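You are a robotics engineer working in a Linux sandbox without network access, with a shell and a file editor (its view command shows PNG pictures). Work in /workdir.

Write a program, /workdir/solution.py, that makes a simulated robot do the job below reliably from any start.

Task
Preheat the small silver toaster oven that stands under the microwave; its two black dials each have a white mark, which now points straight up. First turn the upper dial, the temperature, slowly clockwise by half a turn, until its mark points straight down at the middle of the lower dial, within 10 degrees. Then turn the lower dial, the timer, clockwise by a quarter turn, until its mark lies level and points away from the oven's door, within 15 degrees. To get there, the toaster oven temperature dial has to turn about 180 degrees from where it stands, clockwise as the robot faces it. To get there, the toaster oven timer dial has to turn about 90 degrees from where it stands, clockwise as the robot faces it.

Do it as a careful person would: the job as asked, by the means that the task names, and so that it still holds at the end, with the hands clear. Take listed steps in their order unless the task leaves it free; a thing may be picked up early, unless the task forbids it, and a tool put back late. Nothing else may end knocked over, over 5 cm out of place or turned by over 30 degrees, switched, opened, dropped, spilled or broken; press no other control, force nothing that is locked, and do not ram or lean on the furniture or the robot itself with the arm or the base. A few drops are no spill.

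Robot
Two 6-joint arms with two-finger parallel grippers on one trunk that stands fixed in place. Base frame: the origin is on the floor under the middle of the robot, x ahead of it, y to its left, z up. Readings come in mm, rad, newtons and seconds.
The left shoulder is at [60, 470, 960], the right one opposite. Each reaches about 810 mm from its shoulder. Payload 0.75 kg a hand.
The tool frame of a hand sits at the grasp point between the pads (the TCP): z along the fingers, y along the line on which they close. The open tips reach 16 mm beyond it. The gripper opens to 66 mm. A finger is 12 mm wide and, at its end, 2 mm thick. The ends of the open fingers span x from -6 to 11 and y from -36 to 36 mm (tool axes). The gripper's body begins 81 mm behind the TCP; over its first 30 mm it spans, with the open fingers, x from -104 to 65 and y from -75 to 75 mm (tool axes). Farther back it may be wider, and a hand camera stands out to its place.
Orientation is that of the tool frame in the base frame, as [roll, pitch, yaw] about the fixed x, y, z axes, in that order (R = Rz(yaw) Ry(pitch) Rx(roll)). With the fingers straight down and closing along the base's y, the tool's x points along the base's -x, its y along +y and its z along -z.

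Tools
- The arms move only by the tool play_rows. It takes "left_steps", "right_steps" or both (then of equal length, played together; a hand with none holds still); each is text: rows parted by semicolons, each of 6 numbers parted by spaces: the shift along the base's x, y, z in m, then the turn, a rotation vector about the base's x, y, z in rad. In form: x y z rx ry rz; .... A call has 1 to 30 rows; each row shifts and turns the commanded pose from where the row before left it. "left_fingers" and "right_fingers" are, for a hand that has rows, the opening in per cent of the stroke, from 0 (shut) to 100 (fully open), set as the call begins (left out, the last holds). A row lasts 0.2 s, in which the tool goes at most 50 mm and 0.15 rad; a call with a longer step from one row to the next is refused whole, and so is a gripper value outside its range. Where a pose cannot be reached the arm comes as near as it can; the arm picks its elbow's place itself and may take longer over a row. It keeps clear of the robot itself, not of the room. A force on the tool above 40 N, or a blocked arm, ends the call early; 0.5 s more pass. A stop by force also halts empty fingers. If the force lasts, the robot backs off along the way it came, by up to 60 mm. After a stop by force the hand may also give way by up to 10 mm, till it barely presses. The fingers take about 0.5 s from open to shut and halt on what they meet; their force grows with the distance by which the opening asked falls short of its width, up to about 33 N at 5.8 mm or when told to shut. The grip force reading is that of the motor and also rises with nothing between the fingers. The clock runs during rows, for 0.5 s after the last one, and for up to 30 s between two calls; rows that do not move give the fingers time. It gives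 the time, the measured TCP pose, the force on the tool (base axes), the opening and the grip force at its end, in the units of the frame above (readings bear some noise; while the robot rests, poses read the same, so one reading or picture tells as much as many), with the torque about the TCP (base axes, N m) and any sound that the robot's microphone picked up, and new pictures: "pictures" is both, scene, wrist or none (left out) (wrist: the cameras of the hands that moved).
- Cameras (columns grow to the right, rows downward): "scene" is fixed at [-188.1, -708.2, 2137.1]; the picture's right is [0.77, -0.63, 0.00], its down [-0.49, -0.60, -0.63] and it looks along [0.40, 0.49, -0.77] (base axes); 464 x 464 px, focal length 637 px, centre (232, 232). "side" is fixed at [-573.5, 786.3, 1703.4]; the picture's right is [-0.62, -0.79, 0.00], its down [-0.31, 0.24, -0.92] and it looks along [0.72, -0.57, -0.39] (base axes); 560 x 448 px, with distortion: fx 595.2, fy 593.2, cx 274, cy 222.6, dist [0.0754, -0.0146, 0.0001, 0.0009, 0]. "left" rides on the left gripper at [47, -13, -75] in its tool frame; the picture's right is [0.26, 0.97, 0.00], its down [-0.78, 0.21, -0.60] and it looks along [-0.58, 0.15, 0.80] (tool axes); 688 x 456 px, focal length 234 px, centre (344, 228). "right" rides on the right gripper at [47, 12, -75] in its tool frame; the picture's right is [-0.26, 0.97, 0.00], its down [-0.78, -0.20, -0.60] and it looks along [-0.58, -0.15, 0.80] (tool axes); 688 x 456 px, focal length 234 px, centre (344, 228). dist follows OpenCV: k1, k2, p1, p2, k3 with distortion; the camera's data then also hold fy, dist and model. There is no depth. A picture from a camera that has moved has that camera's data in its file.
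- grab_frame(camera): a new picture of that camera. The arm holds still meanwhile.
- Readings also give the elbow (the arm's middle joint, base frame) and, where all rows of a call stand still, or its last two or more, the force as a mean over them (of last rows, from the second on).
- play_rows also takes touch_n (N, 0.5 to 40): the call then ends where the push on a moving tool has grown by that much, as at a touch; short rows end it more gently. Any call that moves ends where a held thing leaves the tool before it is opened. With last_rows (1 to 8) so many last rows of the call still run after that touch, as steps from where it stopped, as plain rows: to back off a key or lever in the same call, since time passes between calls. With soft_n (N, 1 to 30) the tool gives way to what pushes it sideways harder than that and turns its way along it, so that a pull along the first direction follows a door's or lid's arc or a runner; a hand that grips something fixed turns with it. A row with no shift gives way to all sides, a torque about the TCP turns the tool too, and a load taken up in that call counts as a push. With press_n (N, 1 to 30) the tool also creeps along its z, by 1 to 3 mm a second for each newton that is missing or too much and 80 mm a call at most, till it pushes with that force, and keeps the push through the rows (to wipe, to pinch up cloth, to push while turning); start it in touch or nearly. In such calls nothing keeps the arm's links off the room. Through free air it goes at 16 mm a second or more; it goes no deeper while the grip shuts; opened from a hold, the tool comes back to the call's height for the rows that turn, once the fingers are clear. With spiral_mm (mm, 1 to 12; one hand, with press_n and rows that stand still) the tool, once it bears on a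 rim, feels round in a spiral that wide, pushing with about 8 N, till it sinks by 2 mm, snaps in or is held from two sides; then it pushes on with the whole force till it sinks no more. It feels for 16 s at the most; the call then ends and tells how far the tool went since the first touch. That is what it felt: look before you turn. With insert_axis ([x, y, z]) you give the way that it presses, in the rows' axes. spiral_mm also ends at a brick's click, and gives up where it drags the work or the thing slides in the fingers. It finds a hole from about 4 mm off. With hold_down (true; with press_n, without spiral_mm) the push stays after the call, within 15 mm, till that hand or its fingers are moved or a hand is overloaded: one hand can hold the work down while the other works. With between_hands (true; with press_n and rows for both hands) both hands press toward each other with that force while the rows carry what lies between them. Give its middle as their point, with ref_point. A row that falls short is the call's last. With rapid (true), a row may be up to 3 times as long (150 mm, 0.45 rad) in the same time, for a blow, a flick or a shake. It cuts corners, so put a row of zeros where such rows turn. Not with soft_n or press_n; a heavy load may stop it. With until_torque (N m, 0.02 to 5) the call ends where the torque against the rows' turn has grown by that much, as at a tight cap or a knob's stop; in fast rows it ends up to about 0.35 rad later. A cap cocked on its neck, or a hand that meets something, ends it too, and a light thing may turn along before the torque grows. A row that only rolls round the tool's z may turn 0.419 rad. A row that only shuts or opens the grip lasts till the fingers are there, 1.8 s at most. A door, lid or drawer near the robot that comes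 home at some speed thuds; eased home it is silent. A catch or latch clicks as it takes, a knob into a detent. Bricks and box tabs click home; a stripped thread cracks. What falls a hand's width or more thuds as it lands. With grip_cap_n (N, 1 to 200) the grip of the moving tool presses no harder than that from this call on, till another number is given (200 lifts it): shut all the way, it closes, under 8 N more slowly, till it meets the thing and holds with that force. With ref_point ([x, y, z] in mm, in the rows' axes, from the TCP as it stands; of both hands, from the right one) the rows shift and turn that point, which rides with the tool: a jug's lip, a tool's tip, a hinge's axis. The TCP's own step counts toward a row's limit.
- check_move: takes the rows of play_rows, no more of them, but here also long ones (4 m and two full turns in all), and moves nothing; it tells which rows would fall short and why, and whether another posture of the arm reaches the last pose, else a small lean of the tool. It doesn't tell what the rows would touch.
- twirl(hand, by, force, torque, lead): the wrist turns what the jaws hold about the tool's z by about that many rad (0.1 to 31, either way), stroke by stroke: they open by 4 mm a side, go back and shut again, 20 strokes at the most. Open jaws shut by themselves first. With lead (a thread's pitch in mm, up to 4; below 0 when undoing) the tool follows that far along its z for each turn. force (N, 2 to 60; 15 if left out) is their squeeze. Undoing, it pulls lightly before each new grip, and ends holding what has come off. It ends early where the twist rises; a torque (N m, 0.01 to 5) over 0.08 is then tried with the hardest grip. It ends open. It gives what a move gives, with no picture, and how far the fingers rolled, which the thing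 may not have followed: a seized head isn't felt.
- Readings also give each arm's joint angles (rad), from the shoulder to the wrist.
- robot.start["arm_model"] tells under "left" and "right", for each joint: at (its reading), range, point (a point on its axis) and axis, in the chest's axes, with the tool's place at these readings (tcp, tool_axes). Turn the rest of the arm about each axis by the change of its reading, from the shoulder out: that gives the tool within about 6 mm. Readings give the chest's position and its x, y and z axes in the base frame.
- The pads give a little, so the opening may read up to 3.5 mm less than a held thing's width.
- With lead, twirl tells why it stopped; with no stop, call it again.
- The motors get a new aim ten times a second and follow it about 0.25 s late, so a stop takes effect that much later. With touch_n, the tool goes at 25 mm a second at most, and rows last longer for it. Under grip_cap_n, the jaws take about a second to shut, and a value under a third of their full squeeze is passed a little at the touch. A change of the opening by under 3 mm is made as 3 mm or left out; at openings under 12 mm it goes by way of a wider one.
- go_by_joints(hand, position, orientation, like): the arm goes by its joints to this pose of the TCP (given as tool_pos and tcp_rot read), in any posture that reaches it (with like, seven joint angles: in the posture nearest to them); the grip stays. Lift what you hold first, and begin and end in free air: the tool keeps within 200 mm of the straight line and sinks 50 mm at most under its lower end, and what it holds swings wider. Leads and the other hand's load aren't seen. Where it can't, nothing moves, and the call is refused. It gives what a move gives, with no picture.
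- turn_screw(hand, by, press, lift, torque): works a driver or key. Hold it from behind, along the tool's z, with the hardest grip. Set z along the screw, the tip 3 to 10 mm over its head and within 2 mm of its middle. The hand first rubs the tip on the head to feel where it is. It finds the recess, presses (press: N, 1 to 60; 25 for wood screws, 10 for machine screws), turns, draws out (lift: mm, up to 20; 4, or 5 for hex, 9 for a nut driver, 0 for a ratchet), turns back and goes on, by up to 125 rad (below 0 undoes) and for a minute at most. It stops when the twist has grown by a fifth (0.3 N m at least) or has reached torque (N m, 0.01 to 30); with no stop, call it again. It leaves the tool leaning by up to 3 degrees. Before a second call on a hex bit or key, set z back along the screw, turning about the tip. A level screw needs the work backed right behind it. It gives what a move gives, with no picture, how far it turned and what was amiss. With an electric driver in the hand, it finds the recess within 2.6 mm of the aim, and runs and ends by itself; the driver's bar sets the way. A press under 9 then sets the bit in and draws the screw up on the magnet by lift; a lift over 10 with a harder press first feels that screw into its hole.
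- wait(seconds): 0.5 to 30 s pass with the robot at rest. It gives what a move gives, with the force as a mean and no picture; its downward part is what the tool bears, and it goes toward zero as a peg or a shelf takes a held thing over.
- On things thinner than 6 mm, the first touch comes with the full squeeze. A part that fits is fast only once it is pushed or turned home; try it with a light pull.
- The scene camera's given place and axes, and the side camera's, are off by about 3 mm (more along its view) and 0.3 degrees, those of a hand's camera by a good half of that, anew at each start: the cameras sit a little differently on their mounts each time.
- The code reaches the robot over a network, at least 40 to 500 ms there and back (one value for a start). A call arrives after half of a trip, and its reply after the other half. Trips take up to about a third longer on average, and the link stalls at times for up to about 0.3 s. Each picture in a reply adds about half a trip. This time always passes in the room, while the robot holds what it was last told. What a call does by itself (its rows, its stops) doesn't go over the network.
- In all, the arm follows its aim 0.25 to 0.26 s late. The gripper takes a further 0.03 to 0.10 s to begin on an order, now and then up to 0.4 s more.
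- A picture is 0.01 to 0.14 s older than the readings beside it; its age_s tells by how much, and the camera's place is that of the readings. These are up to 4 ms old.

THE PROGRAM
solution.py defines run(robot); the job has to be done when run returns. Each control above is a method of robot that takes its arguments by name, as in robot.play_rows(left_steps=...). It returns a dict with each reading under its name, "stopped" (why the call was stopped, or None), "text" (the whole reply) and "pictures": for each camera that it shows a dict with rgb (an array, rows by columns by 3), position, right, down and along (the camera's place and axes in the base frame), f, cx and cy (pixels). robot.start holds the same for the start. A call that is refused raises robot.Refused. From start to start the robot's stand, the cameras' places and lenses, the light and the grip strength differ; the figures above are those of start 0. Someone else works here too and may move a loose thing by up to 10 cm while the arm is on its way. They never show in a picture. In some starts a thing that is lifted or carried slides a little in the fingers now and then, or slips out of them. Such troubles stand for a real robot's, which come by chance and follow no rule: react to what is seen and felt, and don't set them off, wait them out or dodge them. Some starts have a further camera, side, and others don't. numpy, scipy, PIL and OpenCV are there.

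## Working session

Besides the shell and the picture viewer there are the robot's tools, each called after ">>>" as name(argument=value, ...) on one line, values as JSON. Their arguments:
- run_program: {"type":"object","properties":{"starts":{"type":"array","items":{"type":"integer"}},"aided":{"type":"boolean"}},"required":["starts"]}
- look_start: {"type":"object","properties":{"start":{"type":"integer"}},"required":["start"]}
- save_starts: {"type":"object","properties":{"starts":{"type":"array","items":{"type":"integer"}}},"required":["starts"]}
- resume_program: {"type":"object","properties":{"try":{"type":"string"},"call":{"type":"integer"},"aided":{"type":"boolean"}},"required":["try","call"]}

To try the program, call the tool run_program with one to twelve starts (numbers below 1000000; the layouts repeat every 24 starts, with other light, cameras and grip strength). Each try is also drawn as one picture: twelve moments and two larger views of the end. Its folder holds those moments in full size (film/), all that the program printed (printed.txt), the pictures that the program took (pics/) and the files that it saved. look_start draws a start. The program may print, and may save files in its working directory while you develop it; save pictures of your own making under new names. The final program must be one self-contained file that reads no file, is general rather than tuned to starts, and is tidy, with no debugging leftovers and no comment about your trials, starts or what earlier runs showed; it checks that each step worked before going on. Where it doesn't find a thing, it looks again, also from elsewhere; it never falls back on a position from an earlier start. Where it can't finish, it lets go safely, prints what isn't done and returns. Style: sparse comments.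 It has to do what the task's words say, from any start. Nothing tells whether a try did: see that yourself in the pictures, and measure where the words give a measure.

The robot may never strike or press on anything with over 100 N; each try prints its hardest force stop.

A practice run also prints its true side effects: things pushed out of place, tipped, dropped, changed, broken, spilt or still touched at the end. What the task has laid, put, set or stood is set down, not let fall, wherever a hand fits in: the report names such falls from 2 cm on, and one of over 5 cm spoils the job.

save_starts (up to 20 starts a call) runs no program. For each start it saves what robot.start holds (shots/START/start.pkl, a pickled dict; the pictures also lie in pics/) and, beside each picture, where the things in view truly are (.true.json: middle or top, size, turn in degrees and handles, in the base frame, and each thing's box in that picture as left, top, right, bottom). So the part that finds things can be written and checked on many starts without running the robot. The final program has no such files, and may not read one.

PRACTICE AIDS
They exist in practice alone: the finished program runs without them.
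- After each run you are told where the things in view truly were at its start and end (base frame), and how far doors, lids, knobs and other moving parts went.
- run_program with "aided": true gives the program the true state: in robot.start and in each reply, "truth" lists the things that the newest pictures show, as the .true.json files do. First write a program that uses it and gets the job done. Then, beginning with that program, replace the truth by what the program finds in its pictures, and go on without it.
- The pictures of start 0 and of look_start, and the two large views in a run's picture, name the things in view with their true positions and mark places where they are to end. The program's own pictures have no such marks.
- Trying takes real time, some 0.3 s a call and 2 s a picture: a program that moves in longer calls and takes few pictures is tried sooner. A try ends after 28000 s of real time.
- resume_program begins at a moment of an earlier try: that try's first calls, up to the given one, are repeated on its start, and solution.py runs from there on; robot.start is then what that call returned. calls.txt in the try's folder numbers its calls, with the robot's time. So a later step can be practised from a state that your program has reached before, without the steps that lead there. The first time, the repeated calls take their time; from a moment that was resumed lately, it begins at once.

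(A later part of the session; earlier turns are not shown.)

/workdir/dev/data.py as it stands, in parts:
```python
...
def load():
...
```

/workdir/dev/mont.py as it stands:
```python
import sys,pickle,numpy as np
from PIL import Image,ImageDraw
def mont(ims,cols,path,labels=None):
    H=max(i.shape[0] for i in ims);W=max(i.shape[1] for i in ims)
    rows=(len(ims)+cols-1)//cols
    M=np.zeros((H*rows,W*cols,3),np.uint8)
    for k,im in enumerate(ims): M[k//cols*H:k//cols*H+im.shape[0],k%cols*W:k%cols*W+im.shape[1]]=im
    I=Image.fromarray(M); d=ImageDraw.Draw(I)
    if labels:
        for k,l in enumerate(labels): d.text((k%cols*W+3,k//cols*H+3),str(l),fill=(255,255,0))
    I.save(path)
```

>>> run_program(starts=[0,1], aided=true)

```text
start 0: the program ran to its end; ended at 82 s after 39 calls; force stops 0; side effects: none; picture: runs/005_start0/film.png
truly, at the start (base frame, mm): toaster oven temperature dial middle [473.0, 44.0, 1127.0], turned to 0.0 degrees (shut 0.0, open 270.0); toaster oven timer dial middle [473.0, 44.0, 1013.0], turned to 0.0 degrees (shut 0.0, open 270.0); copier ink door middle [276.0, 611.0, 1009.0], turned to 0.0 degrees (shut 0.0, open 105.0); ink cartridge middle [345.0, 610.0, 1003.0], turned -90.0 degrees; copier scan key middle [280.0, 705.0, 1102.0], slid to -0.0 (shut 0.0, open 2.0); copier stop key middle [269.0, 705.0, 1070.0], slid to -0.0 (shut 0.0, open 2.0); toaster oven door middle [487.0, 279.0, 1069.0], turned to -0.0 degrees (shut 0.0, open 88.0); copier clean key middle [269.0, 750.0, 1070.0], slid to -0.0 (shut 0.0, open 2.0); copier middle [468.0, 790.0, 1019.0], turned -90.0 degrees; copier paper drawer middle [417.0, 790.0, 933.0], slid to 0.0 (shut 0.0, open 280.0); copier lid middle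 [484.0, 836.0, 1164.0], turned to -0.0 degrees (shut 0.0, open 43.0); microwave door middle [456.0, 291.0, 1506.0], turned to 0.0 degrees (shut 0.0, open 100.0); microwave turntable middle [626.0, 283.0, 1398.0], turned to 0.0 degrees (shut 0.0, open 90.0)
truly, at the end (base frame, mm): toaster oven temperature dial middle [473.0, 44.0, 1127.0], turned to 180.9 degrees (shut 0.0, open 270.0); toaster oven timer dial middle [473.0, 44.0, 1013.0], turned to 89.1 degrees (shut 0.0, open 270.0); toaster oven door middle [487.0, 279.0, 1069.0], turned to -0.0 degrees (shut 0.0, open 88.0); microwave start button middle [440.0, 20.0, 1401.0], slid to -0.0 (shut 0.0, open 2.0); microwave stop button middle [440.0, 64.0, 1401.0], slid to -0.0 (shut 0.0, open 2.0); freezer door middle [307.0, 280.0, 710.0], turned to 0.0 degrees (shut 0.0, open 105.0); toaster oven cord middle [779.0, -37.0, 962.0]; toaster oven plug middle [808.0, -45.0, 1100.0], turned -90.0 degrees
truly, parts that move: toaster oven temperature dial turns from 0 (shut) to 270 (open) degrees: 0 at the start, 0 to 180.9 on the way, 180.9 at the end; toaster oven timer dial turns from 0 (shut) to 270 (open) degrees: 0 at the start, 0 to 89.8 on the way, 89.1 at the end; copier ink door turns from 0 (shut) to 105 (open) degrees: 0 at the start, 0 to 0 on the way, 0 at the end; copier scan key slides from 0 (shut) to 2 (open) mm: -0 at the start, -0 to -0 on the way, -0 at the end; copier stop key slides from 0 (shut) to 2 (open) mm: -0 at the start, -0 to -0 on the way, -0 at the end; toaster oven door turns from 0 (shut) to 88 (open) degrees: -0 at the start, -0 to -0 on the way, -0 at the end; copier clean key slides from 0 (shut) to 2 (open) mm: -0 at the start, -0 to -0 on the way, -0 at the end; copier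 paper drawer slides from 0 (shut) to 280 (open) mm: 0 at the start, 0 to 0 on the way, 0 at the end
, 66.0, 1120.8] F=[ 10.4 -15.2  -0.4] |18| T=[-0.09, 0.17, 0.37] op=8.9 g=33.0 el=83  ['heard: click']
  [15] t=38.5 rows=1 p=[464.1, 66.0, 1120.8] F=[ 10.2 -14.9  -0.2] |18| T=[-0.12, 0.19, 0.56] op=8.9 g=33.1 el=83  
  [16] t=40.7 rows=5 p=[464.2, 66.2, 1121.8] F=[  8.8 -16.8   0.1] |19| T=[0.0, 0.12, -0.23] op=65.9 g=0.1 el=83  
      true [180.9, 0.0]
temperature dial [180.3   1. ]
  [18] t=43.0 rows=5 p=[464.0, 66.5, 1122.0] F=[  7.  -14.4  -1.9] |16| T=[0.0, 0.11, -0.15] op=65.9 g=0.1 el=83  
  [19] t=46.0 rows=11 p=[393.3, 63.8, 1125.6] F=[  7.7 -18.8   0.5] |20| T=[-0.01, 0.02, -0.39] op=65.9 g=0.2 el=89  
      true [180.9, 0.0]
temperature dial [179.7   1.1] (np.True_, np.True_)
  [21] t=50.2 rows=14 p=[392.3, 64.7, 1125.5] F=[ 2.7 -8.4 -3.2] |9| T=[0.12, -0.16, 0.1] op=65.9 g=0.0 el=89  
  [22] t=53.0 rows=10 p=[388.5, 59.1, 1007.3] F=[ 2.2 -2.6  4.5] |6| T=[-0.03, 0.36, -0.22] op=65.9 g=0.1 el=96  
      true [180.9, 0.0]
  [24] t=55.8 rows=7 p=[431.4, 67.9, 1009.2] F=[-8.1 15.1  3.5] |17| T=[-0.06, -0.04, 0.35] op=65.9 g=0.0 el=94  
      true [180.9, 0.0]
   offset [-1.1 -1.9 30.1] [-0.7 -0.1 -1.6]
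  [26] t=59.2 rows=10 p=[461.9, 68.3, 1007.6] F=[-7.8 12.9  2.5] |15| T=[0.0, -0.07, 0.34] op=65.9 g=0.1 el=90  
      true [180.9, 0.0]
   offset [-2.5 -2.1 -0.3] [ 0.2 -0.1 -0.6]
  [28] t=61.6 rows=5 p=[461.4, 65.9, 1009.1] F=[-6.1 11.6  1.1] |13| T=[0.05, -0.13, 0.31] op=65.9 g=0.0 el=90  
      true [180.9, 0.0]
   offset [-1.9  0.9  1.5] [ 0.5 -0.4  2.4]
  [30] t=63.9 rows=5 p=[462.6, 66.9, 1010.1] F=[  7.  -17.5  -5.9] |20| T=[-0.08, -0.04, 0.34] op=65.9 g=0.1 el=90  
      true [180.9, 0.0]
   offset [-0.5  0.1  0.7] [ 0.2 -0.   0.3]
  [32] t=66.8 rows=5 p=[462.5, 67.0, 1010.2] F=[  6.2 -13.   -1.7] |15| T=[-0.03, -0.51, 0.37] op=8.9 g=33.0 el=90  
  [33] t=73.5 rows=30 p=[462.5, 67.3, 1010.5] F=[  5.8 -12.8  -1.5] |14| T=[-0.14, -0.07, 0.32] op=8.9 g=32.7 el=91  
  [34] t=74.5 rows=1 p=[462.5, 67.4, 1010.5] F=[  6.6 -13.7  -1.5] |15| T=[-0.18, -0.2, 0.55] op=8.9 g=32.9 el=91  
  [35] t=76.4 rows=5 p=[462.4, 67.3, 1010.8] F=[  5.4 -12.5  -5.8] |15| T=[-0.09, 0.16, -0.03] op=65.6 g=0.0 el=91  
      true [180.9, 89.7]
timer dial [179.1  89. ]
  [37] t=78.8 rows=5 p=[462.4, 67.6, 1011.3] F=[  4.6 -11.8  -6. ] |14| T=[-0.06, 0.15, -0.03] op=65.6 g=0.0 el=91  
  [38] t=81.8 rows=11 p=[392.3, 62.8, 1013.1] F=[  5.9 -16.3  -5.7] |18| T=[0.04, 0.12, -0.36] op=65.6 g=0.0 el=97  
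      true [180.9, 89.1]
timer dial [178.3  88. ] (np.True_, np.True_)

start 1: the program ran to its end; ended at 94 s after 39 calls; force stops 0; side effects: none; picture: runs/005_start1/film.png
truly, at the start (base frame, mm): toaster oven temperature dial middle [573.0, -6.0, 1127.0], turned to 0.0 degrees (shut 0.0, open 270.0); toaster oven timer dial middle [573.0, -6.0, 1013.0], turned to 0.0 degrees (shut 0.0, open 270.0); copier ink door middle [376.0, 561.0, 1009.0], turned to 0.0 degrees (shut 0.0, open 105.0); copier scan key middle [380.0, 655.0, 1102.0], slid to -0.0 (shut 0.0, open 2.0); ink cartridge middle [445.0, 560.0, 1003.0], turned -90.0 degrees; toaster oven door middle [587.0, 229.0, 1069.0], turned to -0.0 degrees (shut 0.0, open 88.0); copier paper drawer middle [517.0, 740.0, 933.0], slid to 0.0 (shut 0.0, open 280.0); copier middle [568.0, 740.0, 1019.0], turned -90.0 degrees; copier lid middle [584.0, 786.0, 1164.0], turned to -0.0 degrees (shut 0.0, open 43.0)
truly, at the end (base frame, mm): toaster oven temperature dial middle [573.0, -6.0, 1127.0], turned to 179.9 degrees (shut 0.0, open 270.0); toaster oven timer dial middle [573.0, -6.0, 1013.0], turned to 88.2 degrees (shut 0.0, open 270.0); toaster oven door middle [587.0, 229.0, 1069.0], turned to -0.0 degrees (shut 0.0, open 88.0); freezer door middle [407.0, 230.0, 710.0], turned to 0.0 degrees (shut 0.0, open 105.0); microwave stop button middle [540.0, 14.0, 1401.0], slid to -0.0 (shut 0.0, open 2.0); microwave start button middle [540.0, -30.0, 1401.0], slid to -0.0 (shut 0.0, open 2.0); toaster oven cord middle [879.0, -87.0, 962.0]
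truly, parts that move: toaster oven temperature dial turns from 0 (shut) to 270 (open) degrees: 0 at the start, 0 to 179.9 on the way, 179.9 at the end; toaster oven timer dial turns from 0 (shut) to 270 (open) degrees: 0 at the start, 0 to 89.1 on the way, 88.2 at the end; copier ink door turns from 0 (shut) to 105 (open) degrees: 0 at the start, 0 to 0 on the way, 0 at the end; copier scan key slides from 0 (shut) to 2 (open) mm: -0 at the start, -0 to -0 on the way, -0 at the end; toaster oven door turns from 0 (shut) to 88 (open) degrees: -0 at the start, -0 to -0 on the way, -0 at the end; copier paper drawer slides from 0 (shut) to 280 (open) mm: 0 at the start, 0 to 0 on the way, 0 at the end; copier lid turns from 0 (shut) to 43 (open) degrees: -0 at the start, -0 to -0 on the way, -0 at the end; microwave stop button slides from 0 (shut) to 2 (open) mm: -0 at the start, -0 to -0 on the way, -0 at the end
0.3] |16| T=[-0.08, -0.34, 0.47] op=8.9 g=29.8 el=46  
  [15] t=38.4 rows=30 p=[555.2, 4.4, 1120.6] F=[-6.7 12.4 -9.6] |17| T=[0.0, -0.15, -0.48] op=8.9 g=30.4 el=47  ['heard: click']
  [16] t=45.4 rows=30 p=[554.8, 2.6, 1123.1] F=[ 0.   8.2 -8.1] |12| T=[-0.07, 0.08, 0.64] op=8.9 g=30.1 el=46  ['heard: click']
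  [17] t=46.6 rows=1 p=[554.9, 2.5, 1123.1] F=[-1.   7.6 -7.8] |11| T=[-0.07, 0.04, 0.32] op=8.9 g=29.8 el=46  
  [18] t=49.0 rows=5 p=[555.0, 4.0, 1125.0] F=[-2.2  6.  -5.2] |8| T=[-0.08, 0.1, -0.38] op=65.8 g=0.1 el=46  
      true [179.9, 0.0]
temperature dial [179.3   0.8]
  [20] t=51.8 rows=5 p=[554.5, 4.3, 1126.3] F=[-0.8  3.2 -3.3] |5| T=[-0.04, 0.1, -0.31] op=65.8 g=0.1 el=46  
  [21] t=55.1 rows=11 p=[483.9, 1.9, 1123.2] F=[ 12.7 -24.4   1.3] |28| T=[-0.08, 0.23, -0.37] op=65.8 g=0.0 el=62  
      true [179.9, 0.0]
temperature dial [177.9   1.7] (np.True_, np.True_)
  [23] t=59.8 rows=14 p=[482.9, 2.3, 1123.6] F=[  5.1 -13.3  -1.7] |14| T=[0.11, -0.13, 0.37] op=65.8 g=0.0 el=62  
  [24] t=62.9 rows=10 p=[478.0, 2.8, 1012.3] F=[ 2.8 -3.1  5.5] |7| T=[-0.03, 0.39, -0.29] op=65.8 g=0.1 el=74  
      true [179.9, 0.0]
  [26] t=66.2 rows=7 p=[526.7, 5.2, 1000.9] F=[-12.3  19.8   3. ] |24| T=[0.03, -0.27, 0.28] op=65.8 g=0.0 el=63  
      true [179.9, 0.0]
   offset [-2.1 -0.7 28.3] [-0.1 -0.4 -0.4]
  [28] t=70.0 rows=9 p=[554.5, 6.1, 1001.0] F=[-15.8  21.4   2.4] |27| T=[0.02, -0.27, 0.32] op=65.8 g=0.0 el=57  
      true [179.9, 0.0]
   offset [-2.3 -1.3  0.9] [ 0.7 -0.3  0.6]
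  [30] t=72.9 rows=5 p=[555.4, 4.7, 1003.0] F=[  9.3 -19.   -3.8] |21| T=[-0.06, 0.02, 0.41] op=65.8 g=0.0 el=57  
      true [179.9, 0.0]
   offset [-0.4  0.5  0.1] [ 0.   0.2 -0.1]
  [32] t=76.0 rows=5 p=[555.3, 4.6, 1003.0] F=[ 6.4 -8.1 -0.4] |10| T=[0.03, -0.44, 0.11] op=8.9 g=30.1 el=57  
  [33] t=83.0 rows=30 p=[555.7, 7.2, 1005.8] F=[-0.9 -0.3 -3.6] |4| T=[-0.1, 0.07, -0.13] op=8.9 g=30.0 el=58  
  [34] t=84.2 rows=1 p=[555.7, 7.2, 1005.8] F=[-0.8 -1.6 -3.1] |4| T=[-0.04, -0.08, -0.01] op=8.9 g=30.3 el=58  
  [35] t=86.6 rows=5 p=[555.6, 6.0, 1005.7] F=[ 10.4 -17.5  -3.7] |21| T=[0.0, -0.19, 0.34] op=66.0 g=0.0 el=58  
      true [179.9, 88.9]
timer dial [178.7  87.5]
  [37] t=89.5 rows=5 p=[555.5, 6.1, 1005.7] F=[  8.3 -14.3  -2.3] |17| T=[0.04, -0.15, 0.28] op=66.0 g=0.2 el=58  
  [38] t=92.7 rows=11 p=[485.6, 3.3, 1000.4] F=[ 12.  -20.9  -5. ] |25| T=[0.07, 0.07, -0.46] op=66.0 g=0.1 el=72  
      true [179.9, 88.3]
timer dial [178.3  87.5] (np.True_, np.True_)
```

```bash
cd /workdir; head -32 runs/005_start0/printed.txt | cut -c1-200; echo; head -36 runs/005_start1/printed.txt | cut -c1-200
python3 - <<'EOF'
import sys; sys.path.insert(0,'dev')
from mont import *
ims=[];lab=[]
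s,L=pickle.load(open('runs/005_start1/log.pkl','rb'))
for i,(n,kw,o) in enumerate(L):
    if n=='grab_frame': ims.append(o['pictures']['left']['rgb'][::,::]); lab.append(i+1)
mont([im[:400,94:594] for im in ims[:12]],4,'pics/a.png',lab)
EOF
```

```text
  [1] t=4.3 rows=18 p=[283.0, 234.8, 1127.6] F=[ 2.2 -0.4  5.9] |6| T=[0.0, 0.35, -0.26] op=65.9 g=0.1 el=134  
  [2] t=8.1 rows=15 p=[280.6, 46.7, 1047.7] F=[ 0.8 15.   0.5] |15| T=[-0.03, 0.12, -0.4] op=65.9 g=0.0 el=100  
      true [0.0, 0.0]
  [4] t=13.0 rows=11 p=[394.4, 76.5, 1117.1] F=[-1.1 -0.2 -8.4] |8| T=[0.04, -0.21, 0.29] op=65.9 g=0.1 el=93  
      true [0.0, 0.0]
  [6] t=15.6 rows=6 p=[432.2, 68.5, 1118.5] F=[-8.6 15.3 -2.1] |18| T=[-0.02, -0.03, 0.35] op=65.9 g=0.1 el=86  
      true [0.0, 0.0]
   offset [-2.7 -4.  30.4] [ 0.6 -0.2  0.8]
  [8] t=19.0 rows=10 p=[465.0, 65.1, 1119.6] F=[-6.7 10.5 -1.7] |13| T=[-0.04, 0.02, 0.37] op=65.9 g=0.1 el=81  
      true [0.0, 0.0]
   offset [-2.   0.4 -1.2] [ 0.7 -0.3  1.7]
  [10] t=21.3 rows=5 p=[464.7, 66.6, 1121.4] F=[  8.5 -16.   -1.8] |18| T=[-0.05, 0.04, 0.35] op=65.9 g=0.0 el=82  
      true [0.0, 0.0]
   offset [-0.2 -0.7 -0.8] [ 0.1 -0.  -0.3]
  [12] t=24.1 rows=5 p=[464.4, 65.7, 1121.5] F=[ 10.  -16.5  -0.2] |19| T=[-0.15, -0.09, 0.39] op=8.9 g=32.6 el=82  
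  [13] t=30.8 rows=30 p=[464.4, 65.3, 1121.0] F=[  8.1 -16.8   0.3] |19| T=[0.01, -0.13, 0.58] op=8.9 g=33.0 el=82  ['heard: click']
  [14] t=37.6 rows=30 p=[464.1, 66.0, 1120.8] F=[ 10.4 -15.2  -0.4] |18| T=[-0.09, 0.17, 0.37] op=8.9 g=33.0 el=83  ['heard: click']
  [15] t=38.5 rows=1 p=[464.1, 66.0, 1120.8] F=[ 10.2 -14.9  -0.2] |18| T=[-0.12, 0.19, 0.56] op=8.9 g=33.1 el=83  
  [16] t=40.7 rows=5 p=[464.2, 66.2, 1121.8] F=[  8.8 -16.8   0.1] |19| T=[0.0, 0.12, -0.23] op=65.9 g=0.1 el=83  
      true [180.9, 0.0]
temperature dial [180.3   1. ]
  [18] t=43.0 rows=5 p=[464.0, 66.5, 1122.0] F=[  7.  -14.4  -1.9] |16| T=[0.0, 0.11, -0.15] op=65.9 g=0.1 el=83  
  [19] t=46.0 rows=11 p=[393.3, 63.8, 1125.6] F=[  7.7 -18.8   0.5] |20| T=[-0.01, 0.02, -0.39] op=65.9 g=0.2 el=89  
      true [180.9, 0.0]
temperature dial [179.7   1.1] (np.True_, np.True_)
  [21] t=50.2 rows=14 p=[392.3, 64.7, 1125.5] F=[ 2.7 -8.4 -3.2] |9| T=[0.12, -0.16, 0.1] op=65.9 g=0.0 el=89  
  [22] t=53.0 rows=10 p=[388.5, 59.1, 1007.3] F=[ 2.2 -2.6  4.5] |6| T=[-0.03, 0.36, -0.22] op=65.9 g=0.1 el=96  
      true [180.9, 0.0]
  [24] t=55.8 rows=7 p=[431.4, 67.9, 1009.2] F=[-8.1 15.1  3.5] |17| T=[-0.06, -0.04, 0.35] op=65.9 g=0.0 el=94  
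      true [180.9, 0.0]
   offset [-1.1 -1.9 30.1] [-0.7 -0.1 -1.6]
  [26] t=59.2 rows=10 p=[461.9, 68.3, 1007.6] F=[-7.8 12.9  2.5] |15| T=[0.0, -0.07, 0.34] op=65.9 g=0.1 el=90  

  [1] t=4.5 rows=18 p=[284.3, 234.6, 1126.3] F=[ 2.2 -0.4  7.1] |7| T=[0.07, 0.35, -0.28] op=66.0 g=0.1 el=134  
  [2] t=8.5 rows=15 p=[280.5, 46.1, 1048.3] F=[ 0.7 16.   1.2] |16| T=[-0.04, 0.09, -0.45] op=66.0 g=0.1 el=100  
      true [0.0, 0.0]
  [4] t=14.8 rows=15 p=[488.6, 11.0, 1104.0] F=[-11.   19.8  -1.9] |23| T=[0.0, -0.2, 0.32] op=66.0 g=0.1 el=65  
      true [0.0, 0.0]
  [6] t=18.0 rows=6 p=[523.9, 3.9, 1114.0] F=[-13.5  22.8  -2.9] |27| T=[0.07, -0.14, 0.38] op=66.0 g=0.0 el=54  
      true [0.0, 0.0]
   offset [-2.6 -2.1 30.5] [ 0.2 -0.2 -0.8]
  [8] t=21.8 rows=10 p=[556.2, 2.9, 1114.0] F=[-16.   24.8  -3.5] |30| T=[0.08, -0.13, 0.2] op=66.0 g=0.1 el=45  
      true [0.0, 0.0]
   offset [-3.6 -0.5 -0.9] [ 0.6 -0.5  1.4]
  [10] t=24.9 rows=5 p=[556.3, 1.7, 1111.5] F=[ 17.6 -28.1   0.7] |33| T=[-0.11, 0.15, 0.4] op=66.0 g=0.1 el=45  
      true [0.0, 0.0]
   offset [-6.3  1.1 -1. ] [ 0.2 -0.4  0. ]
  [12] t=28.0 rows=6 p=[555.5, 2.4, 1116.7] F=[  9.7 -17.4  -2.2] |20| T=[-0.04, 0.05, 0.36] op=66.0 g=0.0 el=46  
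      true [0.0, 0.0]
   offset [-1.2  0.4  0. ] [-0.3  0.3 -0.8]
  [14] t=31.3 rows=5 p=[555.1, 2.3, 1117.8] F=[  8.1 -14.3   0.3] |16| T=[-0.08, -0.34, 0.47] op=8.9 g=29.8 el=46  
  [15] t=38.4 rows=30 p=[555.2, 4.4, 1120.6] F=[-6.7 12.4 -9.6] |17| T=[0.0, -0.15, -0.48] op=8.9 g=30.4 el=47  ['heard: click']
  [16] t=45.4 rows=30 p=[554.8, 2.6, 1123.1] F=[ 0.   8.2 -8.1] |12| T=[-0.07, 0.08, 0.64] op=8.9 g=30.1 el=46  ['heard: click']
  [17] t=46.6 rows=1 p=[554.9, 2.5, 1123.1] F=[-1.   7.6 -7.8] |11| T=[-0.07, 0.04, 0.32] op=8.9 g=29.8 el=46  
  [18] t=49.0 rows=5 p=[555.0, 4.0, 1125.0] F=[-2.2  6.  -5.2] |8| T=[-0.08, 0.1, -0.38] op=65.8 g=0.1 el=46  
      true [179.9, 0.0]
temperature dial [179.3   0.8]
  [20] t=51.8 rows=5 p=[554.5, 4.3, 1126.3] F=[-0.8  3.2 -3.3] |5| T=[-0.04, 0.1, -0.31] op=65.8 g=0.1 el=46  
  [21] t=55.1 rows=11 p=[483.9, 1.9, 1123.2] F=[ 12.7 -24.4   1.3] |28| T=[-0.08, 0.23, -0.37] op=65.8 g=0.0 el=62  
      true [179.9, 0.0]
temperature dial [177.9   1.7] (np.True_, np.True_)
  [23] t=59.8 rows=14 p=[482.9, 2.3, 1123.6] F=[  5.1 -13.3  -1.7] |14| T=[0.11, -0.13, 0.37] op=65.8 g=0.0 el=62  
  [24] t=62.9 rows=10 p=[478.0, 2.8, 1012.3] F=[ 2.8 -3.1  5.5] |7| T=[-0.03, 0.39, -0.29] op=65.8 g=0.1 el=74  
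      true [179.9, 0.0]
  [26] t=66.2 rows=7 p=[526.7, 5.2, 1000.9] F=[-12.3  19.8   3. ] |24| T=[0.03, -0.27, 0.28] op=65.8 g=0.0 el=63  
      true [179.9, 0.0]
   offset [-2.1 -0.7 28.3] [-0.1 -0.4 -0.4]
  [28] t=70.0 rows=9 p=[554.5, 6.1, 1001.0] F=[-15.8  21.4   2.4] |27| T=[0.02, -0.27, 0.32] op=65.8 g=0.0 el=57  
      true [179.9, 0.0]
```

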